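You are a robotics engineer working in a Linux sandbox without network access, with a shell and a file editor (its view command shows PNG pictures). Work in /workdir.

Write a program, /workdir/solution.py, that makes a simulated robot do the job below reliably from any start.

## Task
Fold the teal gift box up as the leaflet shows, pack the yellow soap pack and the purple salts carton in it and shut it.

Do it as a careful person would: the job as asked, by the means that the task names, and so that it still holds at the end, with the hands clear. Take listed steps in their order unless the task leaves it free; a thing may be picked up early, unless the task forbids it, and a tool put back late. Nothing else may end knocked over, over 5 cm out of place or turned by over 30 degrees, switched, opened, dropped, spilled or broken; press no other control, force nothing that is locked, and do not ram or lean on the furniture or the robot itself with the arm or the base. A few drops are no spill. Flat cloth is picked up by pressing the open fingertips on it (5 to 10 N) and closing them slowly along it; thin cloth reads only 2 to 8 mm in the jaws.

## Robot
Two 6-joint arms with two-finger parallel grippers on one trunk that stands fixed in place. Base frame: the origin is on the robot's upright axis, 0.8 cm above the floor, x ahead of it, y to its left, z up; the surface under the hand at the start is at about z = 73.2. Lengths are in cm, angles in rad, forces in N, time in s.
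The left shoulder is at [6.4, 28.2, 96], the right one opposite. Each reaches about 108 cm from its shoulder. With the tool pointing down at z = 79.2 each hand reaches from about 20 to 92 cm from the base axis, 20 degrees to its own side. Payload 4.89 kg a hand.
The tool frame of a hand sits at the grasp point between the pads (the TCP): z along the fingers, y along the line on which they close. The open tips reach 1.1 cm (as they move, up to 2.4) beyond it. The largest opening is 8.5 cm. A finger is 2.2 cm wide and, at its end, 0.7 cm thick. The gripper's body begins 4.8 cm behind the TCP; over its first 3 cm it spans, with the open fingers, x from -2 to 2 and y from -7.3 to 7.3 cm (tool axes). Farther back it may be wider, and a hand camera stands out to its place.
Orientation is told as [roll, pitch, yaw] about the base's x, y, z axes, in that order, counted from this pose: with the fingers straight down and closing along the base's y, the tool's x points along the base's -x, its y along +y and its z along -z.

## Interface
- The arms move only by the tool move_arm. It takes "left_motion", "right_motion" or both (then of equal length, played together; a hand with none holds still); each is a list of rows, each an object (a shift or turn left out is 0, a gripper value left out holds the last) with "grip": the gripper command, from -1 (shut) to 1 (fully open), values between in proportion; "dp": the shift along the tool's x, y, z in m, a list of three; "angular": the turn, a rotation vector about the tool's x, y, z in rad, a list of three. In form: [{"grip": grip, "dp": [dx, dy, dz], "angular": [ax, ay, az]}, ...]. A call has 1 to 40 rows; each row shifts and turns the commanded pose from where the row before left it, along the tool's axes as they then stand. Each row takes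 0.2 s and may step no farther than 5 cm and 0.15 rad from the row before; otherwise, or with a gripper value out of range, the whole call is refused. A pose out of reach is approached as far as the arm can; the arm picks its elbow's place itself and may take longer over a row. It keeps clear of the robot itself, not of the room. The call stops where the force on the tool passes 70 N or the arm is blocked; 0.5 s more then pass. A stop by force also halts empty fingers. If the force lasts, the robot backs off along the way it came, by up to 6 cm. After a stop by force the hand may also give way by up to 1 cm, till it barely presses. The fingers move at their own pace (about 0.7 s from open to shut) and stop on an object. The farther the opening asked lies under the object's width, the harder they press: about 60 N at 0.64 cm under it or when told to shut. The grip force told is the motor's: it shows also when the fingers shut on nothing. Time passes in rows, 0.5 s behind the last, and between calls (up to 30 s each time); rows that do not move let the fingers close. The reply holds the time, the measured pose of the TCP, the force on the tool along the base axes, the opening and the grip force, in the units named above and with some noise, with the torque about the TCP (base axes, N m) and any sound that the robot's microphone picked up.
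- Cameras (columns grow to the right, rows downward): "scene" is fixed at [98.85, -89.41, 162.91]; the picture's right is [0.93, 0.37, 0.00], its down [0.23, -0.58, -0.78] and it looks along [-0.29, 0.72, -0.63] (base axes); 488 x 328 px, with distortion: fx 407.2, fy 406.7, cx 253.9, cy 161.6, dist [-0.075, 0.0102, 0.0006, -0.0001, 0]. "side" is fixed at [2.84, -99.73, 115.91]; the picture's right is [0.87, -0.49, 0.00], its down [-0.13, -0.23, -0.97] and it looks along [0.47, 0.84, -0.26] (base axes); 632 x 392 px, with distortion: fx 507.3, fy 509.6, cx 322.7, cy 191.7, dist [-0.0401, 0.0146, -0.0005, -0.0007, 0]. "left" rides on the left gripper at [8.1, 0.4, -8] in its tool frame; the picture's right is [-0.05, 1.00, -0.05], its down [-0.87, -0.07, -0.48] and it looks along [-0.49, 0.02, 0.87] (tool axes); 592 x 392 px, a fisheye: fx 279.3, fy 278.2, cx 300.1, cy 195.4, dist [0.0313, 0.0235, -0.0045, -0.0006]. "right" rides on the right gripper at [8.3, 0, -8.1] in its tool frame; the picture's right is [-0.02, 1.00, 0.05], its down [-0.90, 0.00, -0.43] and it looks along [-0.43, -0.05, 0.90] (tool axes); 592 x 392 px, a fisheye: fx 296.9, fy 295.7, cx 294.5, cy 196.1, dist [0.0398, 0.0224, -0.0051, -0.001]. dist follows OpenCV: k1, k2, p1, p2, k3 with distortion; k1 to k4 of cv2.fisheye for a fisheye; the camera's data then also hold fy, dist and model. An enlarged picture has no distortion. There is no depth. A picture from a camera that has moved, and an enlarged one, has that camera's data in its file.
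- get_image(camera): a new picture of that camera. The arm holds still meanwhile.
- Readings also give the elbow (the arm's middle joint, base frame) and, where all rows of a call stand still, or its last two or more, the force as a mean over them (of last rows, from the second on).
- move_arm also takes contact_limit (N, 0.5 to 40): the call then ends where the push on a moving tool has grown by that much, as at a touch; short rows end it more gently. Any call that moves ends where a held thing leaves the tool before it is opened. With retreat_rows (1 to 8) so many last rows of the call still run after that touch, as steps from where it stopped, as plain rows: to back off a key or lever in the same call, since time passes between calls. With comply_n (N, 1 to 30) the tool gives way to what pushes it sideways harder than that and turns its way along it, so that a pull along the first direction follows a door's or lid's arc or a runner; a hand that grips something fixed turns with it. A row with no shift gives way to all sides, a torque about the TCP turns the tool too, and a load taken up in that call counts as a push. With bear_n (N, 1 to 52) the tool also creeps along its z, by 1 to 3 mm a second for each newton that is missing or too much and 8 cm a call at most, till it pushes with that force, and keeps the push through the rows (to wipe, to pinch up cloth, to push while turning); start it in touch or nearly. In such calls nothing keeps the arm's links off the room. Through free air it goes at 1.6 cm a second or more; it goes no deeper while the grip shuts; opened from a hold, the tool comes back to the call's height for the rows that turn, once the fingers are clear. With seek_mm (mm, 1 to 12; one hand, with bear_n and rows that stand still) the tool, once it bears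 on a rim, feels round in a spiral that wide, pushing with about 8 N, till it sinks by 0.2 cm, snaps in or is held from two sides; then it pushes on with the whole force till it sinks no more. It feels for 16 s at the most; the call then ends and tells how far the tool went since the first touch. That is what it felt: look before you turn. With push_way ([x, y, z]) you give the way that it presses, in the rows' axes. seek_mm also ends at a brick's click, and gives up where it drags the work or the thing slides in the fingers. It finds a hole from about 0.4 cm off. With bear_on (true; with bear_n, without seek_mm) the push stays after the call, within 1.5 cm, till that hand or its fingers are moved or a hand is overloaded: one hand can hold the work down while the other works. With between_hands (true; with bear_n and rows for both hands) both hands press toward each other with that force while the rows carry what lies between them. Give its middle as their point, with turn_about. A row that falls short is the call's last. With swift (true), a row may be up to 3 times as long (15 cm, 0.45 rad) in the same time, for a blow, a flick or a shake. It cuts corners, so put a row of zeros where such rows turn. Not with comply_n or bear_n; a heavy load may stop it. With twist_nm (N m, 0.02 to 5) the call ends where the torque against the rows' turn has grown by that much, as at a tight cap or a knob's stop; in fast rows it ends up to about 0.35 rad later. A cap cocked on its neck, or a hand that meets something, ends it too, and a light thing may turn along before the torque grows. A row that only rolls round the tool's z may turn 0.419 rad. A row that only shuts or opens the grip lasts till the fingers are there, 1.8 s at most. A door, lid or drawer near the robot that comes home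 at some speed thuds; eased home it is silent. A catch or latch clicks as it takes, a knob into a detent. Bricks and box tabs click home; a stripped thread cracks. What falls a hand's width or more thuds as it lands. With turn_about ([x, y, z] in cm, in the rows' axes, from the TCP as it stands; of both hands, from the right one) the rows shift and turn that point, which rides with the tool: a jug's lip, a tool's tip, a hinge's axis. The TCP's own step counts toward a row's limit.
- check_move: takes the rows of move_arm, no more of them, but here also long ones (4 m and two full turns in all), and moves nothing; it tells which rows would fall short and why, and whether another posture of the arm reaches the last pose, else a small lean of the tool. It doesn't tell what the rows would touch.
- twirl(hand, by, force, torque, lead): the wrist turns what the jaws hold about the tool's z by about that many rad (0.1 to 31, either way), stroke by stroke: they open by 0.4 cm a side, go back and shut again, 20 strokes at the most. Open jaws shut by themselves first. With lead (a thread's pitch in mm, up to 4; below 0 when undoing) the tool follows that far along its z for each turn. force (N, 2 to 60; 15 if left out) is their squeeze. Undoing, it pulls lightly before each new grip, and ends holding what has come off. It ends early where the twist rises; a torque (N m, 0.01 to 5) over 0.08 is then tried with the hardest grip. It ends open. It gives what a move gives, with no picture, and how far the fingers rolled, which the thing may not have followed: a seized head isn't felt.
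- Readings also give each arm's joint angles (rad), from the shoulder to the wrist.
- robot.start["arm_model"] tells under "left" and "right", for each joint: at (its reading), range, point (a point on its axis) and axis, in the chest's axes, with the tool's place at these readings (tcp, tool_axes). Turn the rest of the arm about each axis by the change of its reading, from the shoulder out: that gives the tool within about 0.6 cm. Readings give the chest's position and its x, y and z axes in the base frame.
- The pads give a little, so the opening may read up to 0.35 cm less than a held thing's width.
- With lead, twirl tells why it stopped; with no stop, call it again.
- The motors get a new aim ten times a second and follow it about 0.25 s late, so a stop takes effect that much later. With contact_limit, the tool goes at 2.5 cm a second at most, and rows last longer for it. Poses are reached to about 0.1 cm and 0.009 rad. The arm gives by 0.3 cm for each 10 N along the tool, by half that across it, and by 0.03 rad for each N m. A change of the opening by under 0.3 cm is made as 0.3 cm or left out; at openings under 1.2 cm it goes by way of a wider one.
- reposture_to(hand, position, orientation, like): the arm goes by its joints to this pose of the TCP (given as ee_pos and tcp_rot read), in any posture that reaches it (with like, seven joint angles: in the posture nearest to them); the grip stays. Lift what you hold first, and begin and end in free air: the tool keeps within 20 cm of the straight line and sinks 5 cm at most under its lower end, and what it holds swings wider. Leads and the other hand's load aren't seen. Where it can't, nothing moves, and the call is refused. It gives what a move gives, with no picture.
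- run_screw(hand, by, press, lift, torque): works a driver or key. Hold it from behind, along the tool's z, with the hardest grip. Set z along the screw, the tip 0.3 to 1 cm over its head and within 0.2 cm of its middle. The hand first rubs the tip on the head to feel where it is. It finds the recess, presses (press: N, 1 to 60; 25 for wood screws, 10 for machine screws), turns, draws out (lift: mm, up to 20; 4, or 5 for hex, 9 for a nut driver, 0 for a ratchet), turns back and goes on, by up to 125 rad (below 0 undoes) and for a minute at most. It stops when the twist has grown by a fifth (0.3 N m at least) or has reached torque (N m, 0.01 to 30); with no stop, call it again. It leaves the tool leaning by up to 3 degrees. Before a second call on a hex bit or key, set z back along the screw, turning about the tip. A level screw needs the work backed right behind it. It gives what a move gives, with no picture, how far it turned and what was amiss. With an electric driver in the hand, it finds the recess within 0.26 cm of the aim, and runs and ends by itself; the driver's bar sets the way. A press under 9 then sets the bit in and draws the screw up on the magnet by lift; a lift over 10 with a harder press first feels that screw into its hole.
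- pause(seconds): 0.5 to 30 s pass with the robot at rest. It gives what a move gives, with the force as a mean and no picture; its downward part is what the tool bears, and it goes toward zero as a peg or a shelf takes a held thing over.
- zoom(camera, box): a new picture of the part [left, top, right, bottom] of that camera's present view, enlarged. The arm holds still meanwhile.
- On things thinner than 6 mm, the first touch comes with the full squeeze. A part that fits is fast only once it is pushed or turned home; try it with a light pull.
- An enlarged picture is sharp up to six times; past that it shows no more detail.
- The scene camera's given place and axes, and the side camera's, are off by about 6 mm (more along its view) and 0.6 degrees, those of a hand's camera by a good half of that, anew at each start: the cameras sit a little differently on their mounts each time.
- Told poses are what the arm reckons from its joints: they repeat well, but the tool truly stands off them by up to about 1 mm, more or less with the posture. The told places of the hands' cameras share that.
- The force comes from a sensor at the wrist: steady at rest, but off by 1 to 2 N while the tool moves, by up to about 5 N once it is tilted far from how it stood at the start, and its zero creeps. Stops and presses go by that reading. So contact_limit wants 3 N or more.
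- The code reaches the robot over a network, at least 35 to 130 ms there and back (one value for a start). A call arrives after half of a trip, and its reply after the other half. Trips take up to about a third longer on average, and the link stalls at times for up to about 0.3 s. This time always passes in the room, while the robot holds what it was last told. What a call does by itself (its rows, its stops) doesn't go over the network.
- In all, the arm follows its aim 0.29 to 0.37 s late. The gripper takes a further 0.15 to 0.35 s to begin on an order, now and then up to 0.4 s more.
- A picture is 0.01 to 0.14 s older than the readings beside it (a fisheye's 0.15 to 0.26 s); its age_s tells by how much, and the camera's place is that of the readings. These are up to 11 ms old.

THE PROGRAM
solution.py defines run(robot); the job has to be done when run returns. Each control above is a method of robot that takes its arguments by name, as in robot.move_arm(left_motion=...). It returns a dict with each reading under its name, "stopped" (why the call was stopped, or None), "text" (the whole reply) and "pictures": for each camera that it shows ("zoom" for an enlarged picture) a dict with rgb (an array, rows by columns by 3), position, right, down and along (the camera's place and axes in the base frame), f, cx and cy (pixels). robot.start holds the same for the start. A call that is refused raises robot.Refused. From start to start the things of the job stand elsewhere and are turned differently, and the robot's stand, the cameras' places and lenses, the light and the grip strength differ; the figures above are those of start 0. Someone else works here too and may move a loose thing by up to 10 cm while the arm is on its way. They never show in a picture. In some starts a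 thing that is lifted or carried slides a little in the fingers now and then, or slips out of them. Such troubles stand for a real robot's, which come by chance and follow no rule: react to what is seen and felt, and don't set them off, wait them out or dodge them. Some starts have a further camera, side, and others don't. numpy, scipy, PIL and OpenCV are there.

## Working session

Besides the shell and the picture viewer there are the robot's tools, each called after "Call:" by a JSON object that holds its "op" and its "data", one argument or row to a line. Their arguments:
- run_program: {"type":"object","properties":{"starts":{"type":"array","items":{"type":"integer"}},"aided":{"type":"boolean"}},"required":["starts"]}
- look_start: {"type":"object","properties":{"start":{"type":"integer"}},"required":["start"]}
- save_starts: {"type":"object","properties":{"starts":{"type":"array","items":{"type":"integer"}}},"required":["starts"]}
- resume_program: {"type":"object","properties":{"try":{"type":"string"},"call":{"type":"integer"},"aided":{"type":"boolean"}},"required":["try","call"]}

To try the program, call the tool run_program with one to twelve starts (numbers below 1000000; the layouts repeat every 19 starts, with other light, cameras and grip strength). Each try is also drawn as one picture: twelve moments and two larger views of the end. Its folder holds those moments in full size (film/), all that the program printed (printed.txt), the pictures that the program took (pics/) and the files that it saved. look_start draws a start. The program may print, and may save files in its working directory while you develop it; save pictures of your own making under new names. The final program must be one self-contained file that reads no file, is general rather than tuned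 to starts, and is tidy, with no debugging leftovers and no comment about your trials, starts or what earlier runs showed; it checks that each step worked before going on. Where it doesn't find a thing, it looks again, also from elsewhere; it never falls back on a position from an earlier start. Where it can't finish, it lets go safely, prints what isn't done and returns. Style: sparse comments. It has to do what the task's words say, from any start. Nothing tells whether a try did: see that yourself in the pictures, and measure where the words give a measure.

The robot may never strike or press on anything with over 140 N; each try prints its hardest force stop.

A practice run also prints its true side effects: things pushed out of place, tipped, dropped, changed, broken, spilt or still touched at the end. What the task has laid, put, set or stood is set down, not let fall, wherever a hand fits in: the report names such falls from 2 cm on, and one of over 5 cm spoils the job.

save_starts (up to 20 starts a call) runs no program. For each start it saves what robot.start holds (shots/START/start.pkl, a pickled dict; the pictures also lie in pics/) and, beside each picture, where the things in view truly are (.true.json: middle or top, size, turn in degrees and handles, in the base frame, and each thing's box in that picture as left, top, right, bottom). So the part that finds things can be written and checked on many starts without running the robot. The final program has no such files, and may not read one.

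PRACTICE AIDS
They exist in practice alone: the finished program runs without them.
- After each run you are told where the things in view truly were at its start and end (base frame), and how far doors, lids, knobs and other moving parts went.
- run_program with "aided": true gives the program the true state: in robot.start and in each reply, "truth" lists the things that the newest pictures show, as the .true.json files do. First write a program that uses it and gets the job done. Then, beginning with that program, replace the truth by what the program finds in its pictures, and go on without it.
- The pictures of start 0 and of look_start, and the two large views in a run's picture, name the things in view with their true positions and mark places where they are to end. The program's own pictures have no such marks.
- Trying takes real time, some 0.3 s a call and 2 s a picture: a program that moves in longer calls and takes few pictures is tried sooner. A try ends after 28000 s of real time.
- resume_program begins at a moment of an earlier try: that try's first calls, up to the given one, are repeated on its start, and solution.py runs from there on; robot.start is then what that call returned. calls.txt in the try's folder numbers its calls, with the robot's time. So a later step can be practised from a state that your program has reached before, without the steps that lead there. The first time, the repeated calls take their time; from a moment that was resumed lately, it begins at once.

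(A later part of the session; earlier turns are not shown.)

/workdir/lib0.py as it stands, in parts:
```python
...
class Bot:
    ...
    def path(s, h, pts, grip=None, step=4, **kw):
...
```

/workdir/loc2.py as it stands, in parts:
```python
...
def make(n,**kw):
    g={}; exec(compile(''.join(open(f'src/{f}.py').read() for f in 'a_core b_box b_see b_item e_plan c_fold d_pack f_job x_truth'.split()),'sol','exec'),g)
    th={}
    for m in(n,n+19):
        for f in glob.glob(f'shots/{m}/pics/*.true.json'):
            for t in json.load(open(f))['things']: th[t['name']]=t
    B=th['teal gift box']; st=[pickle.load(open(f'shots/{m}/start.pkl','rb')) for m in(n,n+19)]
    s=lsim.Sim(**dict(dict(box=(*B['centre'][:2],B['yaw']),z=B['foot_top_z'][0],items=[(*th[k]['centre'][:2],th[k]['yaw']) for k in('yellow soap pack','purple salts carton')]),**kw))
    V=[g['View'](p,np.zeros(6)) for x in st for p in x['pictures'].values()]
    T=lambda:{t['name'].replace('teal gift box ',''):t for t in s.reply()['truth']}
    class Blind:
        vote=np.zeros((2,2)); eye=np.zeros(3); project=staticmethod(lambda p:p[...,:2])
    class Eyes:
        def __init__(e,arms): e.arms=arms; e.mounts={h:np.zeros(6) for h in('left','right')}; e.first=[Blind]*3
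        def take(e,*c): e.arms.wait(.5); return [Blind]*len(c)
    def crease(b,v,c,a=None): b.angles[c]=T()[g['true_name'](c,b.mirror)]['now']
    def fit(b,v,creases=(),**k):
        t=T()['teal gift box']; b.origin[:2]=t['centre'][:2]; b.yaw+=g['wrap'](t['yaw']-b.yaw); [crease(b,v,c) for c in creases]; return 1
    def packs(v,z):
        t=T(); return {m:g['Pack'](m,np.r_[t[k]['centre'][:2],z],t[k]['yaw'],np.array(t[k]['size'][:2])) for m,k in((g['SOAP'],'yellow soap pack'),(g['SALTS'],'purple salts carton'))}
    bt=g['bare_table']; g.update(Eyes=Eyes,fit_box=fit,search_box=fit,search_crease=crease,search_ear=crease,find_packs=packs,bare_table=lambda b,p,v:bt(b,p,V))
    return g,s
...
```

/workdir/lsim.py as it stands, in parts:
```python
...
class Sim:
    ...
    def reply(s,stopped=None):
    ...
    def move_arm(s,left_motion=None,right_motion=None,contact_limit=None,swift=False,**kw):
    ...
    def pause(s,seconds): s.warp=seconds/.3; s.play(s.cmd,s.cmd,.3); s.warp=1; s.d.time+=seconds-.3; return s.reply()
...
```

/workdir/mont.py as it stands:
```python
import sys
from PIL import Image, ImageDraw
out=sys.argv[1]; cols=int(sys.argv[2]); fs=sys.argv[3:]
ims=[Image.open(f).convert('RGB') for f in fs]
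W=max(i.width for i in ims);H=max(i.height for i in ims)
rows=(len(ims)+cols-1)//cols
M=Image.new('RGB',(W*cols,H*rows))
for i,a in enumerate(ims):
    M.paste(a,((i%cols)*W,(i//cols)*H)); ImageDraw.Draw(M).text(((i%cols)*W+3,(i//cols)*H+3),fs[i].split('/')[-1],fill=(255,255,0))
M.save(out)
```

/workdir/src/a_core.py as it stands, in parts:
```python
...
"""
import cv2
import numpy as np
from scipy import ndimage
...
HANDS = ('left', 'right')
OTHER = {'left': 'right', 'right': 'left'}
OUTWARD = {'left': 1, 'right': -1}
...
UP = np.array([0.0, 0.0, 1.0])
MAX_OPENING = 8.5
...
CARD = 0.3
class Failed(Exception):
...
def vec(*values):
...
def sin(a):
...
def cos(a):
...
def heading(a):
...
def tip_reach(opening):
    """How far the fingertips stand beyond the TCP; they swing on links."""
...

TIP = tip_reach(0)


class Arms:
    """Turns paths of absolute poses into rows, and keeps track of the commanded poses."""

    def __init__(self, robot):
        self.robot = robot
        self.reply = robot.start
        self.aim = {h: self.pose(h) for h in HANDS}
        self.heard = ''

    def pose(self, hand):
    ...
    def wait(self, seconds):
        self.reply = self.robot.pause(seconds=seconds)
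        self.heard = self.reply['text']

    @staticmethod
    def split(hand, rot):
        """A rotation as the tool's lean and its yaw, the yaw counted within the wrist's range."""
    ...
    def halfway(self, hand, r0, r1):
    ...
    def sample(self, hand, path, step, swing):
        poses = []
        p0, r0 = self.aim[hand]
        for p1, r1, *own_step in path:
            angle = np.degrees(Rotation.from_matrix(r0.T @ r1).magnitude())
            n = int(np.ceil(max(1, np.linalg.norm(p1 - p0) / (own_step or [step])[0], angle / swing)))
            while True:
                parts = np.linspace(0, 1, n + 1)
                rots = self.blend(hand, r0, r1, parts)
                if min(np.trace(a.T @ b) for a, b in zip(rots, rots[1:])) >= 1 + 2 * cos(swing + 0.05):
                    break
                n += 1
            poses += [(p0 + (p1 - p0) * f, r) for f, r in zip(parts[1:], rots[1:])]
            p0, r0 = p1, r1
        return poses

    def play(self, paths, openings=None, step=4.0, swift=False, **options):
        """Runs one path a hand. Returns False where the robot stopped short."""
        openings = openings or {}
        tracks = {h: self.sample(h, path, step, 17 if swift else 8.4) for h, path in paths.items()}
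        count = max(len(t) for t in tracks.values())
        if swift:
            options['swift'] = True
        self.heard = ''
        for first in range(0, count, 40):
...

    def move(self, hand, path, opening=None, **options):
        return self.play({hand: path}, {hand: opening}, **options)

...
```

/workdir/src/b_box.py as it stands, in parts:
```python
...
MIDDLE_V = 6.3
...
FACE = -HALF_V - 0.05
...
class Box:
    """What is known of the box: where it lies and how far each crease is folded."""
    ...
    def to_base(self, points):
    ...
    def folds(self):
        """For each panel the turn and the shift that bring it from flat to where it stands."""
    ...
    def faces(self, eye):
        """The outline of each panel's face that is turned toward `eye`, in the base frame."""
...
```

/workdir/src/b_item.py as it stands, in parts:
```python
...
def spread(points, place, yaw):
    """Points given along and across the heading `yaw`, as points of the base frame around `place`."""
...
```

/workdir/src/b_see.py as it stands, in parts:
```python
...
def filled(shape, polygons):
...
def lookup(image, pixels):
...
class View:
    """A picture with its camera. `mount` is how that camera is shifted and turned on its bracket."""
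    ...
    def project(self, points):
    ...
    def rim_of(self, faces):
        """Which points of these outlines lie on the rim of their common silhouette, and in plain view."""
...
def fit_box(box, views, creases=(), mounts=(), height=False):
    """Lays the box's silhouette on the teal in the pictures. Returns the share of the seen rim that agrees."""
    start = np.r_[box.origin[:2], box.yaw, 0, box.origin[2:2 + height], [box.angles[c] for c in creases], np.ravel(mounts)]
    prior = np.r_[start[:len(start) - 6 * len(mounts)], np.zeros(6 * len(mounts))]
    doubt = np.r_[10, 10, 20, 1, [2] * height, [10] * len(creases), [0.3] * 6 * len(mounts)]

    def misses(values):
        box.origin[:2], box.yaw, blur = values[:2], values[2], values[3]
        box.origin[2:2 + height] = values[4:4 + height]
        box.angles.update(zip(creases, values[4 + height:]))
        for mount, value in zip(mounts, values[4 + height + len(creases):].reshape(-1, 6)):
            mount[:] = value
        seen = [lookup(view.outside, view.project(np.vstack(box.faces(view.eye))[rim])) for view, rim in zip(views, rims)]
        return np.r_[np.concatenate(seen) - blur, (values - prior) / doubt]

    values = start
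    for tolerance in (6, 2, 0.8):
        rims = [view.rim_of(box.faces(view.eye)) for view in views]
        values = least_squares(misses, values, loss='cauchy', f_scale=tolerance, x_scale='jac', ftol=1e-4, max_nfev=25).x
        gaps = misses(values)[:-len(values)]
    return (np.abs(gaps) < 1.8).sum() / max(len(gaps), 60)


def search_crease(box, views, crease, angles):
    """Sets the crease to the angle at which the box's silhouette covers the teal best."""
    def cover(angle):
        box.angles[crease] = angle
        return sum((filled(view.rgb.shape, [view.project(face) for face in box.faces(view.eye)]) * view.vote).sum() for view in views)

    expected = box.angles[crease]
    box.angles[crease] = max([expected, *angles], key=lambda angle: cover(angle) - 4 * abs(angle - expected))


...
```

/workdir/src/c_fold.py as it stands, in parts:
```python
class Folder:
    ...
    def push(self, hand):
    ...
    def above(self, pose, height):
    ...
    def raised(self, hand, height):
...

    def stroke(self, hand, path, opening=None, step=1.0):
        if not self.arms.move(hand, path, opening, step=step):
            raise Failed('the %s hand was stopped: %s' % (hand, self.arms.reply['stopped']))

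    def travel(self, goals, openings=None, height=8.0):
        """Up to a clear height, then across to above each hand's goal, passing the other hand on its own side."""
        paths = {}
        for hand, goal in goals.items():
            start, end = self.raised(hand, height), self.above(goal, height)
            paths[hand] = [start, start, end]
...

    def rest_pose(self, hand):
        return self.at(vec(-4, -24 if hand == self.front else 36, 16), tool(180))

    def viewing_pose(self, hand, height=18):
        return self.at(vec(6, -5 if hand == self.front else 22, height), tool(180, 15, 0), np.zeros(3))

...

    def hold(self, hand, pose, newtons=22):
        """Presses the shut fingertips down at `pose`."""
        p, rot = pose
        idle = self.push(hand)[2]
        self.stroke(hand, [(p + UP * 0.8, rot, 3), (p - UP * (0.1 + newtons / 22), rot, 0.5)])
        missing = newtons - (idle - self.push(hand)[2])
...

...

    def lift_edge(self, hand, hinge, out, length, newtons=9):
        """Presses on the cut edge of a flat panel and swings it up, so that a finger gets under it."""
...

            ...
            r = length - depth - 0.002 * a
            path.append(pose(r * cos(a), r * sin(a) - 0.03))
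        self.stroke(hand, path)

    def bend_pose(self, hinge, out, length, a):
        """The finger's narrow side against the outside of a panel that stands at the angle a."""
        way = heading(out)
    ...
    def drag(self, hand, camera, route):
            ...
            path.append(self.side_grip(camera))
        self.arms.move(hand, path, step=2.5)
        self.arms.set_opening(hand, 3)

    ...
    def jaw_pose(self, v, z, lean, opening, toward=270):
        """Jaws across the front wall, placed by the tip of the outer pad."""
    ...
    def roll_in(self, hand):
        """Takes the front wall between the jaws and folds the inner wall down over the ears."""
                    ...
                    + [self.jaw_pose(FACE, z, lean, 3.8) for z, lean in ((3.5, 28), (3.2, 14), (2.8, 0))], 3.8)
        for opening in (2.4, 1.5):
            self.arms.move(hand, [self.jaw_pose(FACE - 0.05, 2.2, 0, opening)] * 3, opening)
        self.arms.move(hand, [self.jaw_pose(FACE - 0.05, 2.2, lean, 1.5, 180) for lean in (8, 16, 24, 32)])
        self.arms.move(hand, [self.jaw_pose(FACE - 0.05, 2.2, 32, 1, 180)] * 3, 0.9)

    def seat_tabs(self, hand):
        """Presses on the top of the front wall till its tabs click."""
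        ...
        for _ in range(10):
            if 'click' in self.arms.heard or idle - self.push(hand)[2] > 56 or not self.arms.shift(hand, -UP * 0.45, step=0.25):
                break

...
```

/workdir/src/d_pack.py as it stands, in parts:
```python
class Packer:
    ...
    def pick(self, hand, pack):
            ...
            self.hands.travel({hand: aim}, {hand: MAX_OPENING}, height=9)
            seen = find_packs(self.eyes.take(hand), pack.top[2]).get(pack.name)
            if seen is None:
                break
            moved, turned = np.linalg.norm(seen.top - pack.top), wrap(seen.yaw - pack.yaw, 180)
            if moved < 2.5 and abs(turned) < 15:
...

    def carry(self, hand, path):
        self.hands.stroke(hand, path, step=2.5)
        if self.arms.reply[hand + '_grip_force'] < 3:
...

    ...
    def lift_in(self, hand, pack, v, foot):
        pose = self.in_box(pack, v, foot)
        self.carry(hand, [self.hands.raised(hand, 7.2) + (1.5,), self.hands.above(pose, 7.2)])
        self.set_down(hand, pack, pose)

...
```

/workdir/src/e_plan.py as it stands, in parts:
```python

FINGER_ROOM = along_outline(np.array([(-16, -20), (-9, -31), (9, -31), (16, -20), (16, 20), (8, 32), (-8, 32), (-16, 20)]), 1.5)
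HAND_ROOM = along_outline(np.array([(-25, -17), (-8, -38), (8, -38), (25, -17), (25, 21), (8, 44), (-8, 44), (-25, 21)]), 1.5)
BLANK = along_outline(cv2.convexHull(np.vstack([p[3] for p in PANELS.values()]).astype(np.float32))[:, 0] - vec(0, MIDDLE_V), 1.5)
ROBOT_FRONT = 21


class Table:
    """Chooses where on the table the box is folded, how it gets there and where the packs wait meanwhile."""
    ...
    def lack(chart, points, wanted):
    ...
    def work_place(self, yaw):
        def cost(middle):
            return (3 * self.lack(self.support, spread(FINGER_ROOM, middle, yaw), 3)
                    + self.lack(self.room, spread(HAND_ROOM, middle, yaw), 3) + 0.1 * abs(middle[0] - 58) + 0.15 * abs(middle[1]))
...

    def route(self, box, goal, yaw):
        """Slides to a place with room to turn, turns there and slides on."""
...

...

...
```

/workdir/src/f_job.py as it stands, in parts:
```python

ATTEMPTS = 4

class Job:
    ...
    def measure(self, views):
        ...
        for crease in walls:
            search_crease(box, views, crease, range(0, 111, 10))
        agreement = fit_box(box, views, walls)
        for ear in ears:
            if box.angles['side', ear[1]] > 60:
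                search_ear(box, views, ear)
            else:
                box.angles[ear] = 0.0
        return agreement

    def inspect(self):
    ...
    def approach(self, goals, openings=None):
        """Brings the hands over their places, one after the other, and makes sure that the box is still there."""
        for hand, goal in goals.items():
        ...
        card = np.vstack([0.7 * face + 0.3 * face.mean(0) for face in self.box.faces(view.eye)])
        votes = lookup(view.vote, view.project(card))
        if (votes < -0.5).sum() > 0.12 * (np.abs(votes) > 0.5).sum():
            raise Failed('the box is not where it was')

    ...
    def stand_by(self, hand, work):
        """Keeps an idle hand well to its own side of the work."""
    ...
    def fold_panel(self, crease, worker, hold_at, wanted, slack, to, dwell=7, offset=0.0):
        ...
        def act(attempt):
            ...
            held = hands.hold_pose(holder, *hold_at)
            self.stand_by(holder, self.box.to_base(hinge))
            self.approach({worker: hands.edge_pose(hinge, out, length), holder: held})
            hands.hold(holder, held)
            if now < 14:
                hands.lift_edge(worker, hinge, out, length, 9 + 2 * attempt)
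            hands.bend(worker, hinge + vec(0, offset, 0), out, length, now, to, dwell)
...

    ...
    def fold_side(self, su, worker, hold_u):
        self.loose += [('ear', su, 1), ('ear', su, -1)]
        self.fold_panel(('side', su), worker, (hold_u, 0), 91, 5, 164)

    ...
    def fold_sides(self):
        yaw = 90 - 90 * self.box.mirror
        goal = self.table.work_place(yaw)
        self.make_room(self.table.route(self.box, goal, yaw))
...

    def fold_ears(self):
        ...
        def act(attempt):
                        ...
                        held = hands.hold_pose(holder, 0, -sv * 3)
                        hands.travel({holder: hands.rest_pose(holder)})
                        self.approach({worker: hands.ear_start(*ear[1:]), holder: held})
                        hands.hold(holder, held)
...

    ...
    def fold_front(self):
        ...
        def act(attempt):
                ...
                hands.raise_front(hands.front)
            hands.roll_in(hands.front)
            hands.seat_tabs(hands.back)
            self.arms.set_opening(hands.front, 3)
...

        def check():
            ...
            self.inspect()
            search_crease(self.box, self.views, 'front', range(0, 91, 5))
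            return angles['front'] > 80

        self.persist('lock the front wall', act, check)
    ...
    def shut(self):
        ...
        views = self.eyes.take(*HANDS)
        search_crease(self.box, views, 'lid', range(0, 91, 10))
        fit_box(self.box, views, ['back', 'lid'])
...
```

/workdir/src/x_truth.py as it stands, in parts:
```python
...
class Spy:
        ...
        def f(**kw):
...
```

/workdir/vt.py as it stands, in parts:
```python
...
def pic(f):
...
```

```bash
cd /workdir; for d in runs/034*; do echo $d; grep -E '==|PRINT|STOP|heard' $d/log.txt | cut -c1-190; done
```

```text
runs/034_start0
11 feel_table t=15 !! stopped in row 9 (left hand): the force on the tool changed by as much as was asked; the commanded pose now lies on the row's line, as far along as the tool got STOP
  == survey n=16 err [-0.11  0.  ] 0.4
  == measure 1.00 n=32 err [-0.08 -0.03] 0.2 Rs=5/5 Rbe=0/0 Rfe=0/-0
  == measure 0.85 n=48 err [-0.03 -0.04] 0.1 Rs=91/92 Rbe=-34/-36 Rfe=-35/-36
  == measure 0.94 n=60 err [-0.04 -0.  ] 0.5 Rs=90/90 Rbe=19/-36 Rfe=98/-36
  == measure 0.87 n=77 err [-0.03 -0.02] 0.5 Ls=93/93 Lbe=-37/-37 Lfe=98/-37 Rs=90/90 Rbe=-37/-36 Rfe=98/-36
  == measure 0.94 n=95 err [-0.06 -0.02] 0.6 Ls=87/87 Lbe=88/86 Lfe=98/-37 Rs=86/86 Rbe=89/87 Rfe=98/-36
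109 roll_in t=257 Ls=81 Rs=81 F=82 T=90 I=29 box=53.4,6.2,-179 w=3.88/3 !! stopped in row 7 (left hand): the held thing left the tool; the commanded pose is now the measured one STOP
PRINT lock the front wall: the left hand was stopped: stopped in row 7 (left hand): the held thing left the tool; the commanded pose is now the measured one
  == measure 0.92 n=116 err [-0.02 -0.07] -0.2 F=90/48 Ls=84/83 Lbe=88/86 Rs=83/83 Rbe=89/87
125 roll_in t=286 Ls=84 Rs=84 Lfe=-48 Rfe=-48 T=78 I=24 box=53.4,6.0,-179 w=3.84/0 !! stopped in row 5 (left hand): the held thing left the tool; the commanded pose is now the measured one S
PRINT lock the front wall: the left hand was stopped: stopped in row 5 (left hand): the held thing left the tool; the commanded pose is now the measured one
  == measure 0.89 n=132 err [ 0.02 -0.07] 0.4 F=90/48 Ls=84/83 Lbe=89/86 Rs=83/83 Rbe=90/87
142 roll_in t=316 Lfe=-41 Rfe=-41 F=79 T=124 I=31 w=2.88/1 !! stopped in row 3 (left hand): the held thing left the tool; the commanded pose is now the measured one STOP
161 travel t=345 Lfe=-41 Rfe=-41 Rbe=86 F=78 T=97 I=84 B=4 lid=4 fl=1 box=57.4,3.4,-179 TILT46 w=0.97/59 !! heard: click, click
  == measure 0.19 n=164 err [-24.33 -16.82] 63.2 F=90/78 Ls=25341989159/83 Lbe=48/86 Rs=82/83 Rbe=-60/86
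  == measure 0.54 n=172 err [ 0.15 -0.15] -0.6 F=90/48 Ls=25341992360/85 Lbe=89/85 Rs=82/84 Rbe=89/86
  == measure 0.62 n=180 err [ 0.13 -0.12] -0.6 F=90/48 Ls=25341992360/85 Lbe=89/85 Rs=82/84 Rbe=89/86
  == measure 0.12 n=212 err [ 0.88 -0.1 ] -16.1 F=90/74 Ls=25341959784/83 Lbe=5/85 Rs=-31022/83 Rbe=0/86
  == measure 0.22 n=220 err [ 3.27 -1.99] -11.1 F=90/48 Ls=-7547345828835/83 Lbe=0/85 Rs=-31017/84 Rbe=0/86
  == measure 0.23 n=228 err [ 3.1  -1.99] -10.9 F=90/48 Ls=-7547345828835/83 Lbe=0/85 Rs=-31017/84 Rbe=0/86
PRINT Stopped: the box does not look as it should. Not done: lock the front wall; fold the wings and the flap; pack the soap and the salts; shut the lid.
runs/034_start12
11 feel_table t=15 !! stopped in row 5 (left hand): the force on the tool changed by as much as was asked; the commanded pose now lies on the row's line, as far along as the tool got STOP
  == survey n=16 err [0.2  0.07] -0.2
27 set_down t=40 salts=73.8,-21.0,75.6,0 w=4.92/22 !! stopped in row 4 (right hand): the force on the tool changed by as much as was asked; the commanded pose now lies on the row's line, as 
  == measure 0.92 n=51 err [0.15 0.03] -0.3 Rs=91/91 Rbe=-30/-30 Rfe=-30/-30
PRINT turn the blank: the box is not where it was
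  == measure 0.96 n=62 err [0.16 0.03] -0.3 Rs=91/91 Rbe=-30/-30 Rfe=-29/-30
PRINT turn the blank: the box is not where it was
  == measure 0.96 n=73 err [0.13 0.03] -0.2 Rs=91/91 Rbe=-29/-30 Rfe=-28/-30
PRINT turn the blank: the box is not where it was
  == measure 0.95 n=84 err [0.14 0.01] -0.3 Rs=90/91 Rbe=-28/-30 Rfe=-28/-30
PRINT turn the blank: the box is not where it was
  == measure 0.95 n=95 err [0.15 0.  ] -0.3 Rs=90/91 Rbe=-28/-30 Rfe=-28/-30
PRINT Stopped: could not turn the blank. Not done: fold the sides up; fold the ears in; lock the front wall; fold the wings and the flap; pack the soap and the salts; shut the lid.
runs/034_start13
11 feel_table t=12 !! stopped in row 5 (right hand): the force on the tool changed by as much as was asked; the commanded pose now lies on the row's line, as far along as the tool got STOP
  == survey n=16 err [0.09 0.07] -0.5
PRINT set the soap pack aside: the soap pack is not squarely in the jaws
46 set_down t=56 soap=52.3,-38.0,75.7,0 w=5.09/27 !! stopped in row 4 (right hand): the force on the tool changed by as much as was asked; the commanded pose now lies on the row's line, as f
65 set_down t=80 salts=62.8,39.1,75.7,180 w=4.93/26 !! stopped in row 4 (left hand): the force on the tool changed by as much as was asked; the commanded pose now lies on the row's line, as 
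  == measure 0.91 n=88 err [0.1  0.01] 0.2 Ls=92/92 Lbe=-36/-36 Lfe=-35/-36
PRINT turn the blank: the box is not where it was
  == measure 0.97 n=99 err [0.09 0.03] 0.2 Ls=92/92 Lbe=-36/-36 Lfe=-34/-36
PRINT turn the blank: the box is not where it was
  == measure 0.96 n=110 err [0.09 0.01] 0.2 Ls=92/92 Lbe=-36/-36 Lfe=-34/-36
  == measure 0.92 n=122 err [0.09 0.06] 0.1 Ls=90/90 Lbe=22/-36 Lfe=100/-36
  == measure 0.84 n=139 err [0.11 0.04] 0.0 Rs=92/92 Rbe=-35/-36 Rfe=99/-36 Ls=90/90 Lbe=21/-36 Lfe=99/-36
  == measure 0.94 n=157 err [0.08 0.05] -0.0 Rs=86/86 Rbe=89/88 Rfe=99/-36 Ls=87/87 Lbe=86/85 Lfe=99/-36
PRINT lock the front wall: the box is not where it was
  == measure 0.86 n=167 err [0.09 0.04] 0.0 F=90/-0 Rs=86/86 Rbe=90/88 Ls=87/87 Lbe=87/85
195 travel t=322 w=0.96/2 !! stops so far: 1, the hardest at 95 N | stopped in row 6 (right hand): the force on the tool passed its limit at 95 N (the readings are from after the stop) (hand
PRINT Stopped: a hand was stopped on its way: stopped in row 6 (right hand): the force on the tool passed its limit at 95 N (the readings are from after the stop) (hand on the other arm); th
runs/034_start6
11 feel_table t=14 !! stopped in row 6 (right hand): the force on the tool changed by as much as was asked; the commanded pose now lies on the row's line, as far along as the tool got STOP
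  == survey n=16 err [-0.11 -0.05] 0.5
27 set_down t=39 salts=76.0,-38.0,75.4,180 w=4.99/19 !! stopped in row 4 (right hand): the force on the tool changed by as much as was asked; the commanded pose now lies on the row's line, a
  == measure 0.90 n=50 err [-0.11  0.01] 0.3 Ls=92/92 Lbe=-36/-36 Lfe=-33/-36
  == measure 0.92 n=62 err [-0.1   0.02] 0.3 Ls=90/90 Lbe=18/-36 Lfe=101/-36
PRINT fold a side up: the left hand was stopped: None
PRINT Stopped: a hand was stopped on its way: None. Not done: fold the sides up; fold the ears in; lock the front wall; fold the wings and the flap; pack the soap and the salts; shut the lid
```

```bash
cd /workdir && awk '$1>=22 && $1<=29 || $1>=38 && $1<=44' runs/034_start0/log.txt | cut -c1-150; echo; awk '$1>=17 && $1<=33 || $1>=172' runs/034_start13/log.txt | grep -v -E '==|PRINT' | cut -c1-170; echo; tail -9 runs/034_start6/log.txt | cut -c1-330; grep -h lift_edge runs/034_start1*/log.txt | cut -c1-100
```

```text
22 hold t=36 rF=-6,-1,21
23 lift_edge t=38 lF=-2,0,7
24 lift_edge t=40 lF=-3,10,1
25 lift_edge t=44 box=68.0,8.6,107
26 bend t=49 Rs=5 box=68.2,8.3,107
27 bend t=56 rF=-2,-5,21
28 bend t=58 box=68.2,8.4,107
38 hold t=75 rF=-7,-1,20
39 lift_edge t=77 lF=-2,0,8
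40 lift_edge t=79 box=68.2,8.3,107 lF=-2,9,0
41 lift_edge t=83 Rs=49 box=68.3,8.3,107 lF=-3,8,3
42 bend t=88 Rs=148 Rfe=-29 Rbe=-29 lF=-9,10,22
43 bend t=96 Rs=157 Rfe=-66 Rbe=-66 lF=-2,2,10 rF=-3,-2,19
44 bend t=98 Rs=92 Rfe=-36 Rbe=-36

20 pick t=24 soap=52.5,-26.1,75.7,-1 w=7.33/0
21 pick t=26 w=7.33/0
22 squeeze t=27 w=5.31/0
23 squeeze t=29 w=5.04/0
24 squeeze t=31 w=4.72/0
25 squeeze t=32 w=4.45/0
26 let_go t=33
27 let_go t=34 w=5.63/0
28 let_go t=35
29 let_go t=37 w=5.63/0
172 hold t=288 lF=-6,3,18
173 travel t=291 rF=3,1,2 w=5.28/0
174 roll_in t=294 rF=2,1,3 w=5.28/0
175 roll_in t=297 w=3.76/0
176 roll_in t=298 w=2.37/0
177 roll_in t=299 w=1.44/0
178 roll_in t=301 w=1.47/0
179 roll_in t=302 w=0.91/0
181 seat_tabs t=306
182 seat_tabs t=307
183 seat_tabs t=308
184 seat_tabs t=309
185 seat_tabs t=310
186 seat_tabs t=311
187 seat_tabs t=312
188 seat_tabs t=313
189 seat_tabs t=314
190 seat_tabs t=315
191 seat_tabs t=316
192 act t=318 w=3.04/0
193 act t=319
194 act t=320 w=3.04/0
195 travel t=322 w=0.96/2 !! stops so far: 1, the hardest at 95 N | stopped in row 6 (right hand): the force on the tool passed its limit at 95 N (the readings are from a
196 let_go t=323 w=2.16/0 !! stops so far: 1, the hardest at 95 N
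197 let_go t=324 !! stops so far: 1, the hardest at 95 N
198 let_go t=325 w=2.16/0 !! stops so far: 1, the hardest at 95 N

71 lift_edge t=131 Rs=47 lF=10,-0,5
72 bend t=133 Rs=32 lF=8,-3,2 !! left hand out of reach, approached as far as the arm can: row 9 (row 9: joint 3 at its end (1 is at the shoulder); short by 0.6 cm and 0.087 rad)
PRINT fold a side up: the left hand was stopped: None
73 let_go t=136 Rs=19 !! left hand out of reach, approached as far as the arm can: row 3 (row 3: joint 3 at its end (1 is at the shoulder); short by 1.5 cm and 0.0 rad)
74 let_go t=138
75 travel t=139 !! left hand out of reach, approached as far as the arm can: row 1 (row 1: joint 3 at its end (1 is at the shoulder); short by 2.0 cm and 0.0 rad)
76 let_go t=141 !! left hand out of reach, approached as far as the arm can: row 2 (row 2: joint 3 at its end (1 is at the shoulder); short by 0.8 cm and 0.0 rad)
77 let_go t=142
PRINT Stopped: a hand was stopped on its way: None. Not done: fold the sides up; fold the ears in; lock the front wall; fold the wings and the flap; pack the soap and the salts; shut the lid.
42 lift_edge t=64 rF=1,-0,4
43 lift_edge t=66 box=68.6,17.5,-141 rF=-7,-7,5
44 lift_edge t=70 Rs=43 box=68.8,17.6,-141 rF=-8,-8,5
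79 lift_edge t=101 lF=-2,2,6
80 lift_edge t=103 box=59.1,-0.4,-38 lF=-11,9,2
81 lift_edge t=106 Ls=47 lF=-9,7,6
130 lift_edge t=192 lF=-0,1,5
131 lift_edge t=193 lF=9,1,2
132 lift_edge t=197 Rs=46 lF=10,1,4
```

```bash
cd /workdir && python3 mont.py pics/m.png 2 runs/034_start13/pics/156_left.png runs/034_start13/pics/157_right.png
```

```text
Traceback (most recent call last):
  File "/workdir/mont.py", line 4, in <module>
    ims=[Image.open(f).convert('RGB') for f in fs]
         ~~~~~~~~~~^^^
FileNotFoundError: [Errno 2] No such file or directory: 'runs/034_start13/pics/156_left.png'
```

View /workdir/pics/m.png

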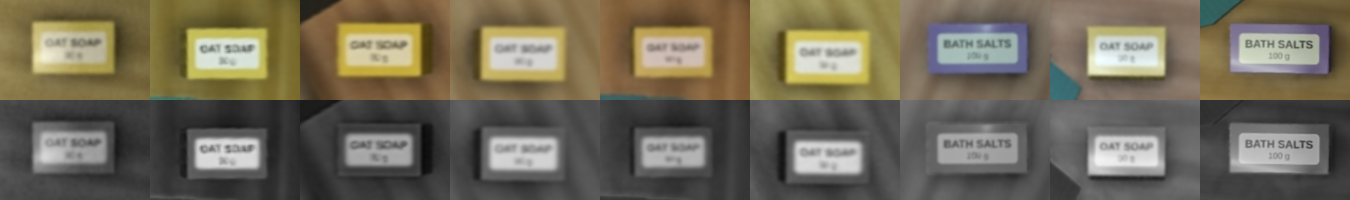

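```bash
cd /workdir && ls runs/034_start13/pics | grep png | tr '\n' ' '; ls runs/034_start13; ls runs/034_start0/pics | grep -c png; tail -3 runs/034_start13/calls.txt
```

```text
000_left.png 000_right.png 000_scene.png 000_side.png 003_left.png 004_right.png 008_left.png 009_right.png 018_left.png 019_right.png 023_right.png 039_left.png 040_right.png 042_scene.png 045_right.png 061_left.png 062_right.png 064_scene.png 067_left.png 084_left.png 085_right.png 087_scene.png 092_left.png 106_left.png 107_right.png 112_left.png 119_left.png 120_right.png 125_left.png 132_left.png 133_right.png 137_left.png 146_left.png 147_right.png 153_left.png 166_left.png 167_right.png 173_left.png 187_left.png 188_right.png 193_right.png 198_left.png 199_right.png 204_right.png calls.txt
film
film.png
log.txt
pics
printed.txt
rec.pkl
solution.py
55
196 323.3 s move_arm
197 324.2 s move_arm
198 325.1 s move_arm
```

```bash
cd /workdir && cat >> vt.py <<'E'
def call_pics(d):
    ns=[int(l.split()[0]) for l in open(d+'/calls.txt') if 'get_image' in l or 'zoom' in l]
    return dict(zip(ns,[f for f in sorted(glob.glob(d+'/pics/*.png')) if '/000_' not in f]))
def box_of(s):
    b=Box(s['origin'],s['yaw']); b.mirror=s['mirror']; b.angles=dict(s['angles']); return b
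def views_of(d,r,k=2):
    P=call_pics(d); fs=[P[n] for n in sorted(P) if n<=r['n']][-k:]
    return [View(pic(f),r['after']['mounts'][f[:-4].split('_')[-1]]) for f in fs]
def overlay(v,b,rim=True):
    im=v.picture['rgb'].copy(); F=b.faces(v.eye); px=v.project(np.vstack(F))
    for p in px[v.rim_of(F)] if rim else px: cv2.circle(im,tuple(np.round(p).astype(int).tolist()),0,(255,0,0),-1)
    return im
E
python3 mont.py pics/m.png 2 runs/034_start13/pics/187_left.png runs/034_start13/pics/188_right.png
```

```text
(no output)
```

View /workdir/pics/m.png

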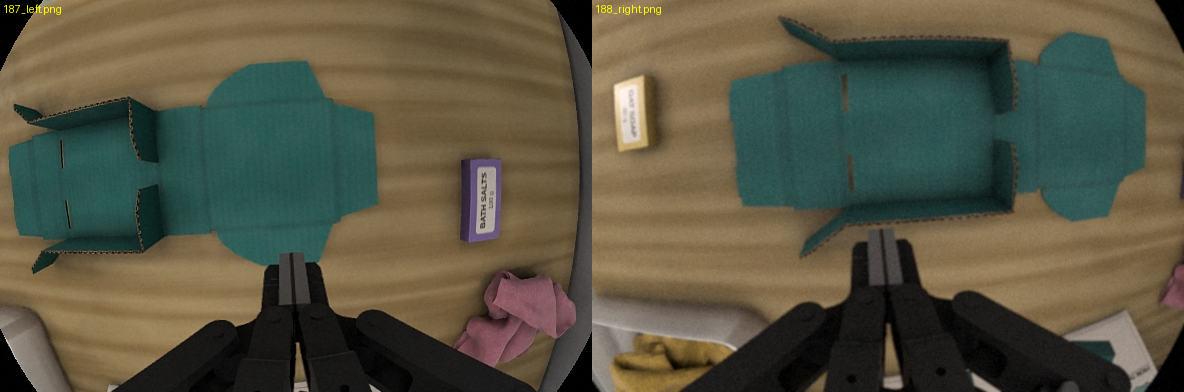

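```bash
cd /workdir
python3 - <<'E'
import re
def sub(f,a,b,n=1):
    s=open(f).read(); assert a in s,(f,a); open(f,'w').write(s.replace(a,b) if n==0 else s.replace(a,b,n))
def between(f,a,b,new):
    s=open(f).read(); i=s.index(a); j=s.index(b,i) if b else len(s); open(f,'w').write(s[:i]+new+s[j:])
open('ed.py','w').write('''def sub(f,a,b,n=1):
    f='src/'+f+'.py'; s=open(f).read(); assert a in s,(f,a); open(f,'w').write(s.replace(a,b) if n==0 else s.replace(a,b,n))
def between(f,a,b,new):
    f='src/'+f+'.py'; s=open(f).read(); i=s.index(a); j=s.index(b,i+1) if b else len(s); open(f,'w').write(s[:i]+new+s[j:])
''')
E
python3 - <<'E'
from ed import *
sub('a_core','import cv2\n','import re\n\nimport cv2\n')
sub('a_core','TIP = tip_reach(0)\n','''TIP = tip_reach(0)
# A hand as balls in its tool frame: x, y, z and radius.
HAND_BALLS = np.array([(0, 0, 0.5, 2), (0, 2, -3, 2.7), (0, -2, -3, 2.7), (0, 4, -7, 3), (0, -4, -7, 3), (-4, 0, -10, 2.5),
                       (8.5, 0, -10, 3), (0, 0, -13, 4.5), (0, 0, -20, 4.5), (0, 0, -30, 7)])
''')
between('a_core','    def play(','    def move(','''    def gap(self, tracks):
        """The least distance between the hands while they follow these tracks."""
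        count, balls = max(map(len, tracks.values())), []
        for hand in HANDS:
            track = tracks.get(hand, [self.aim[hand]])
            balls.append(np.array([p + HAND_BALLS[:, :3] @ rot.T for p, rot in track + track[-1:] * (count - len(track))]))
        radii = HAND_BALLS[:, 3]
        return (np.linalg.norm(balls[0][:, :, None] - balls[1][:, None], axis=-1) - radii - radii[:, None]).min()

    def play(self, paths, openings=None, step=4.0, swift=False, loaded=False, **options):
        """Runs one path a hand. Returns False where the robot stopped short.

        Card that slides through the jaws is taken for a lost load, so without a load such a stop is passed over.
        """
        tracks = {h: self.sample(h, path, step, 17 if swift else 8.4) for h, path in paths.items()}
        count = max(map(len, tracks.values()))
        tracks = {h: track + track[-1:] * (count - len(track)) for h, track in tracks.items()}
        motions = {}
        for hand, track in tracks.items():
            rows = [{'dp': np.round(r0.T @ (p1 - p0) / 100, 7).tolist(),
                     'angular': np.round(Rotation.from_matrix(r0.T @ r1).as_rotvec(), 7).tolist()}
                    for (p0, r0), (p1, r1) in zip([self.aim[hand]] + track, track[:40])]
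            if (openings or {}).get(hand) is not None:
                rows[0]['grip'] = float(np.clip(2 * openings[hand] / MAX_OPENING - 1, -1, 1))
            motions[hand + '_motion'] = rows
        self.note(self.robot.move_arm(**motions, **options, **({'swift': True} if swift else {})))
        self.trouble = self.reply['stopped'] or ('out of reach' if 'out of reach' in self.reply['text'] else '')
        done = min(count, 40)
        for hand, track in tracks.items():
            self.aim[hand] = self.pose(hand) if self.trouble else track[done - 1]
        if self.trouble:
            slip = re.search(r'row (\\d+).*left the tool', self.trouble)
            if loaded or not slip:
                return False
            done = int(slip.group(1)) - 1
        return done == count or self.play({h: track[done:] for h, track in tracks.items()}, openings if self.trouble else None,
                                          max(step, 3), swift, loaded, **options)

''')
sub('a_core',"""        self.reply = self.robot.pause(seconds=seconds)
        self.heard = self.reply['text']
""","""        self.note(self.robot.pause(seconds=seconds))
""")
sub('a_core',"        self.heard = ''\n","""        self.trouble, self.clicked = '', False

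    def note(self, reply):
        self.reply = reply
        self.clicked |= 'click' in reply['text']
""")
sub('a_core',"np.linalg.norm(p1 - p0) / (own_step or [step])[0], angle / swing)))","np.linalg.norm(p1 - p0) / (own_step or [step])[0], angle / swing) - 0.01))")

between('c_fold','    def stroke(','    def rest_pose','''    def stroke(self, hand, path, opening=None, step=1.0, **options):
        if not self.arms.move(hand, path, opening, step=step, **options):
            raise Failed('the %s hand was stopped (%s)' % (hand, self.arms.trouble))

    def ways(self, hand, goal, height):
        """Tracks up to a clear height and across to above the goal: straight, and bowed out to the hand's own side."""
        start, end = self.raised(hand, height), self.above(goal, height)
        rot = self.arms.halfway(hand, start[1], end[1])
        for bow in (0, 8, 16, 24):
            middle = (start[0] + end[0]) / 2 + vec(0, bow * OUTWARD[hand], 0)
            yield self.arms.sample(hand, [start, start, (middle, rot), end], 5, 17)

    def travel(self, goals, openings=None, height=8.0):
        """Takes the hands to above their goals by the quickest ways that keep them apart."""
        plans = []
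        for tracks in itertools.product(*(self.ways(hand, goal, height) for hand, goal in goals.items())):
            plan = dict(zip(goals, tracks))
            plans.append(plan)
            if len(goals) == 2:
                plans += [{**plan, hand: [self.arms.aim[hand]] * len(plan[OTHER[hand]]) + plan[hand]} for hand in HANDS]
        plan = min(plans, key=lambda plan: max(map(len, plan.values())) - 15 * min(self.arms.gap(plan), 5))
        if self.arms.gap(plan) < min(0, self.arms.gap({hand: [self.arms.aim[hand]] for hand in HANDS}) - 0.5):
            raise Failed('the hands are in each other\\'s way')
        if not self.arms.play(plan, openings or dict.fromkeys(goals, 0), step=5, swift=True):
            raise Failed('a hand was stopped on its way (%s)' % self.arms.trouble)

''')
sub('a_core','import re\n','import itertools\nimport re\n')
sub('c_fold','-5 if hand == self.front else 22','-1 if hand == self.front else 24')
sub('c_fold','''            path.append(pose(r * cos(a), r * sin(a) - 0.03))
        self.stroke(hand, path)
''','''            path.append(pose(r * cos(a), r * sin(a) - 0.03))
        self.stroke(hand, path)
        if (idle - self.push(hand)) @ way < 2:
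            raise Failed('the finger slid off the edge')
''')
sub('c_fold','length, newtons=9):','length, newtons):')
sub('c_fold','newtons=22):','newtons=25):')
sub('c_fold',"        idle = self.push(hand)[2]\n        self.stroke(hand, [(p + UP * 0.5, rot), (p - UP","        idle = self.push(hand)[2]\n        self.stroke(hand, [(p + UP * 0.5, rot), (p - UP")
sub('c_fold',"if 'click' in self.arms.heard or","if self.arms.clicked or")
between('c_fold','        for opening in (2.4, 1.5):','    def seat_tabs','''        for opening in (2.4, 1.5):
            self.stroke(hand, [self.jaw_pose(FACE - 0.05, 2.2, 0, opening)] * 3, opening)
        self.stroke(hand, [self.jaw_pose(FACE - 0.05, 2.2, lean, 1.5, 180) for lean in (8, 16, 24, 32)])
        self.stroke(hand, [self.jaw_pose(FACE - 0.05, 2.2, 32, 1, 180)] * 3, 0.9)

''')
sub('c_fold',"self.arms.move(hand, path, step=2.5)","self.stroke(hand, path, step=2.5, loaded=True)")

sub('b_see',"values = least_squares(misses, values, loss='cauchy', f_scale=tolerance, x_scale='jac', ftol=1e-4, max_nfev=25).x",
"""values = least_squares(misses, values, bounds=(start - 3 * doubt, start + 3 * doubt), loss='cauchy', f_scale=tolerance,
                               x_scale=doubt, ftol=1e-4, max_nfev=30).x""")
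sub('b_see',"doubt = np.r_[10, 10, 20, 1, [2] * height","doubt = np.r_[1.5, 1.5, 4, 0.6, [1.5] * height")
between('b_see','def search_crease','class Eyes','''def search_folds(box, views, creases, choices):
    """Sets these creases to the angles at which the box's silhouette covers the teal best."""
    def merit(angles):
        box.angles.update(zip(creases, angles))
        shapes = (filled(view.rgb.shape, [view.project(face) for face in box.faces(view.eye)]) for view in views)
        return sum((shape * view.vote).sum() for shape, view in zip(shapes, views)) - 2 * np.abs(angles - expected).max()

    expected = np.array([box.angles[crease] for crease in creases])
    box.angles.update(zip(creases, max([expected, *np.reshape(choices, (-1, len(creases)))], key=merit)))


def search_ear(box, views, ear):
    """An ear that stands out shows in the silhouette, one that is folded in only by its brown top edge."""
    def line(angle):
        box.angles[ear] = angle
        rot, shift = box.folds()[ear]
        points = box.to_base(strips @ rot.T + shift)
        teal = np.array([lookup(view.tealness, view.project(points)) for view in views])
        flanks = np.maximum(teal[:, ::2] - teal[:, 1:2], 0)
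        return flanks.min(1).mean() + 0.3 * flanks.mean()

    _, su, sv = ear
    strips = np.array([[(su * 12.33, sv * v, CARD / 2 + off) for v in np.linspace(8.3, 11.3, 16)] for off in (-0.45, 0, 0.45)])
    search_folds(box, views, [ear], (-50, -40, -30, -20, -10, 0, 40))
    if box.angles[ear] > 10:
        box.angles[ear] = max(range(11, 116), key=line)


''')
sub('f_job',"search_crease(box, views, crease, range(0, 111, 10))","search_folds(box, views, [crease], range(0, 111, 10))")
sub('f_job',"""        agreement = fit_box(box, views, walls)
        for ear in ears:
            if box.angles['side', ear[1]] > 60:
                search_ear(box, views, ear)
            else:
                box.angles[ear] = 0.0
        return agreement
""","""        fit_box(box, views, walls)
        for ear in ears:
            if box.angles['side', ear[1]] > 60:
                search_ear(box, views, ear)
        return fit_box(box, views, walls)
""")
between('f_job',"        votes = lookup(view.vote, view.project(card))","            raise Failed('the box is not","""        outside = lookup(view.outside, view.project(card))
        if (outside > 8).sum() > 0.1 * (outside != 0).sum():
""")
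sub('f_job',"length, 9 + 2 * attempt)","length, 11 + attempt)",0)
sub('f_job',"ATTEMPTS = 4","ATTEMPTS = 5")
sub('f_job',"91, 5, 164)","93, 6, 167)")
sub('f_job',"""            search_crease(self.box, self.views, 'front', range(0, 91, 5))
            return angles['front'] > 80
""","""            search_folds(self.box, self.views, ['front', 'strip', 'inner'], FRONT_STATES)
            return angles['front'] > 80
""")
sub('f_job',"ATTEMPTS = 5\n","ATTEMPTS = 5\nFRONT_STATES = ((0, 0, 0), (5, 10, 15), (50, 20, 35), (50, 60, 60), (70, 80, 70))\n")
sub('f_job',"            hands.roll_in(hands.front)\n","            self.arms.clicked = False\n            hands.roll_in(hands.front)\n")
sub('f_job',"search_crease(self.box, views, 'lid', range(0, 91, 10))","search_folds(self.box, views, ['lid'], range(0, 91, 10))")
between('f_job',"        for hand, goal in goals.items():\n            self.hands.travel({hand: goal}, openings)","        view, =","        self.hands.travel(goals, openings)\n")
sub('f_job',"over their places, one after the other, and makes","over their places and makes")
sub('f_job',"            self.stand_by(holder, self.box.to_base(hinge))\n","")
sub('f_job',"                        hands.travel({holder: hands.rest_pose(holder)})\n","")
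sub('f_job',"goal = self.table.work_place(yaw)","goal = self.table.work_place(yaw)")

sub('e_plan',"[(-16, -20), (-9, -31), (9, -31), (16, -20), (16, 20), (8, 32), (-8, 32), (-16, 20)]","[(-15, -20), (-9, -31), (9, -31), (16, -20), (16, 20), (8, 32), (-8, 32), (-15, 20)]")
between('e_plan',"            return (3 * self.lack","    def route","""            stretch = np.linalg.norm(middle + vec(22, 0, 0) - heading(yaw + 90) * (MIDDLE_V + SHOULDER[1]) - vec(SHOULDER[0], 0, 0))
            return (3 * self.lack(self.support, spread(FINGER_ROOM * (cos(yaw), 1), middle, yaw), 2)
                    + self.lack(self.room, spread(HAND_ROOM, middle, yaw), 3) + 10 * max(0, stretch - WRIST_REACH)
                    + 0.1 * abs(middle[0] - 58) + 0.15 * abs(middle[1]))
        return min((vec(x, y, 0) for x in range(48, 70) for y in range(-10, 11)), key=cost)

""")
sub('e_plan',"FINGER_ROOM * (cos(yaw), 1)","FINGER_ROOM")
sub('e_plan',"(16, -20), (16, 20), (8, 32)","(15, -20), (15, 20), (8, 32)")
sub('e_plan',"ROBOT_FRONT = 21\n","ROBOT_FRONT = 21\nSHOULDER = (6.4, 28.2)\nWRIST_REACH = 87.5\n")
sub('d_pack',"self.hands.stroke(hand, path, step=2.5)","self.hands.stroke(hand, path, step=2.5, loaded=True)")
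sub('d_pack',"""        self.carry(hand, [self.hands.raised(hand, 7.2) + (1.5,), self.hands.above(pose, 7.2)])
""","""        self.eyes.take(hand)
        self.carry(hand, [self.hands.raised(hand, 7.2) + (1.5,), self.hands.above(pose, 7.2)])
        self.eyes.take(hand)
""")
E
sed -i "s/def crease(b,v,c,a=None): b.angles\[c\]=T()\[g\['true_name'\](c,b.mirror)\]\['now'\]/def crease(b,v,c,a=None): b.angles[c]=T()[g['true_name'](c,b.mirror)]['now']/; s/search_crease=crease/search_folds=lambda b,v,cs,a:[crease(b,v,c) for c in cs]/; s/vote=np.zeros((2,2));/vote=outside=np.zeros((2,2));/" loc2.py
for n in 13 18; do python3 loc2.py $n survey,fold_sides,fold_ears,fold_front,fold_lid_edges,pack,shut "dict(K=0.7)" > /tmp/l/$n.txt 2>&1 & done; wait; for n in 13 18; do grep -E 'GAP\((-|[012])|UNREA|SINGU|PRINT|Error|Failed|== ' /tmp/l/$n.txt | sed -E 's/(t=[0-9]+).*(GAP|[LR]\/UNREA|[LR]\/SINGU)/\1 \2/' | cut -c1-140; done
```

```text
  == survey n=10 err [0. 0.] 0.0
  == measure 1.00 n=49 err [0. 0.] 0.0 Ls=91/91 Lbe=0/0 Lfe=0/0
  == measure 1.00 n=58 err [0. 0.] 0.0 Ls=91/91 Lbe=0/0 Lfe=0/0
65 bend t=110 GAP(1.9, 'L_cpla', 'R_cplb')
66 bend t=116 GAP(1.8, 'L_cpla', 'R_cplb')
67 bend t=118 GAP(1.8, 'L_cpla', 'R_cplb')
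  == measure 1.00 n=69 err [0. 0.] 0.0 Rs=91/91 Rbe=0/0 Rfe=0/0 Ls=91/91 Lbe=0/0 Lfe=0/0
  == measure 1.00 n=91 err [0. 0.] 0.0 Rs=91/91 Rbe=97/97 Rfe=97/97 Ls=91/91 Lbe=97/97 Lfe=97/97
103 roll_in t=230 GAP(1.7, 'L_blk', 'R_cpla')
104 roll_in t=231 GAP(2.8, 'L_blk', 'R_cpla')
109 seat_tabs t=238 GAP(2.4, 'L_cplb', 'R_blk')
110 act t=239 GAP(2.4, 'L_cplb', 'R_blk')
112 act t=241 GAP(2.0, 'L_cplb', 'R_blk')
113 travel t=244 GAP(2.9, 'L_cplb', 'R_cpla')
  == measure 1.00 n=114 err [0. 0.] 0.0 F=90/90 Rs=91/91 Rbe=97/97 Ls=91/91 Lbe=97/97
  == fold_front n=114 err [0. 0.] 0.0 F=90/90 Rs=91/91 Rbe=97/97 Ls=91/91 Lbe=97/97
  == measure 1.00 n=125 err [0. 0.] 0.0 F=90/90 Rs=91/91 Rw=106/106 Rbe=97/97 Ls=91/91 Lbe=97/97
132 bend t=291 GAP(2.0, 'L_cplb', 'R_cpla')
133 bend t=298 GAP(2.0, 'L_cplb', 'R_cpla')
134 bend t=300 GAP(2.0, 'L_cplb', 'R_cpla')
  == measure 1.00 n=136 err [0. 0.] 0.0 F=90/90 Rs=91/91 Rw=106/106 Rbe=97/97 Ls=91/91 Lw=106/106 Lbe=97/97
  == measure 1.00 n=147 err [0. 0.] 0.0 F=90/90 fl=54/54 Rs=91/91 Rw=106/106 Rbe=97/97 Ls=91/91 Lw=106/106 Lbe=97/97
  == measure 1.00 n=163 err [0. 0.] 0.0 F=90/90 fl=54/54 Rs=91/91 Rw=106/106 Rbe=97/97 Ls=91/91 Lw=106/106 Lbe=97/97
  == measure 1.00 n=168 err [0. 0.] 0.0 F=90/90 fl=54/54 Rs=91/91 Rw=106/106 Rbe=97/97 Ls=91/91 Lw=106/106 Lbe=97/97
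  == measure 1.00 n=190 err [0. 0.] 0.0 F=90/90 fl=54/54 Rs=91/91 Rw=106/106 Rbe=97/97 Ls=91/91 Lw=106/106 Lbe=97/97
  == shut n=216 err [0. 0.] 0.0 F=90/90 B=89/89 lid=92/92 fl=90/88 Rs=91/91 Rw=106/104 Rbe=97/96 Ls=91/91 Lw=106/106 Lbe=97/96
  == survey n=10 err [0. 0.] 0.0
  == measure 1.00 n=49 err [0. 0.] 0.0 Rs=91/91 Rbe=0/0 Rfe=0/0
  == measure 1.00 n=58 err [0. 0.] 0.0 Rs=91/91 Rbe=0/0 Rfe=0/0
65 bend t=110 GAP(1.9, 'L_cpla', 'R_cplb')
66 bend t=117 GAP(1.9, 'L_cpla', 'R_cplb')
67 bend t=118 GAP(1.9, 'L_cpla', 'R_cplb')
  == measure 1.00 n=69 err [0. 0.] 0.0 Ls=91/91 Lbe=0/0 Lfe=0/0 Rs=91/91 Rbe=0/0 Rfe=0/0
73 bend_ear t=133 GAP(-6.8, 'L_pada', 'R_pada')
87 bend_ear t=187 GAP(3.2, 'L_cplb', 'R_palm')
  == measure 1.00 n=91 err [0. 0.] 0.0 Ls=91/91 Lbe=97/97 Lfe=97/97 Rs=91/91 Rbe=97/97 Rfe=97/97
103 roll_in t=230 GAP(1.7, 'L_cplb', 'R_blk')
104 roll_in t=231 GAP(2.8, 'L_cplb', 'R_blk')
109 seat_tabs t=238 GAP(2.4, 'L_blk', 'R_cpla')
110 act t=239 GAP(2.4, 'L_blk', 'R_cpla')
112 act t=241 GAP(2.0, 'L_blk', 'R_cpla')
113 travel t=244 GAP(2.9, 'L_cplb', 'R_cpla')
  == measure 1.00 n=114 err [0. 0.] 0.0 F=90/90 Ls=91/91 Lbe=97/97 Rs=91/91 Rbe=97/97
  == fold_front n=114 err [0. 0.] 0.0 F=90/90 Ls=91/91 Lbe=97/97 Rs=91/91 Rbe=97/97
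  == measure 1.00 n=125 err [0. 0.] 0.0 F=90/90 Ls=91/91 Lw=106/106 Lbe=97/97 Rs=91/91 Rbe=97/97
132 bend t=292 GAP(2.0, 'L_cplb', 'R_cpla')
133 bend t=299 GAP(2.0, 'L_cplb', 'R_cpla')
134 bend t=300 GAP(2.0, 'L_cplb', 'R_cpla')
  == measure 1.00 n=136 err [0. 0.] 0.0 F=90/90 Ls=91/91 Lw=106/106 Lbe=97/97 Rs=91/91 Rw=106/106 Rbe=97/97
  == measure 1.00 n=147 err [0. 0.] 0.0 F=90/90 fl=54/54 Ls=91/91 Lw=106/106 Lbe=97/97 Rs=91/91 Rw=106/106 Rbe=97/97
  == measure 1.00 n=163 err [0. 0.] 0.0 F=90/90 fl=54/54 Ls=91/91 Lw=106/106 Lbe=97/97 Rs=91/91 Rw=106/106 Rbe=97/97
  == measure 1.00 n=168 err [0. 0.] 0.0 F=90/90 fl=54/54 Ls=91/91 Lw=106/106 Lbe=97/97 Rs=91/91 Rw=106/106 Rbe=97/97
  == measure 1.00 n=190 err [0. 0.] 0.0 F=90/90 fl=54/54 Ls=91/91 Lw=106/106 Lbe=97/97 Rs=91/91 Rw=106/106 Rbe=97/97
  == shut n=216 err [0. 0.] 0.0 F=90/90 B=89/89 lid=92/92 fl=90/88 Ls=91/91 Lw=106/106 Lbe=97/96 Rs=91/91 Rw=106/103 Rbe=97/96
```

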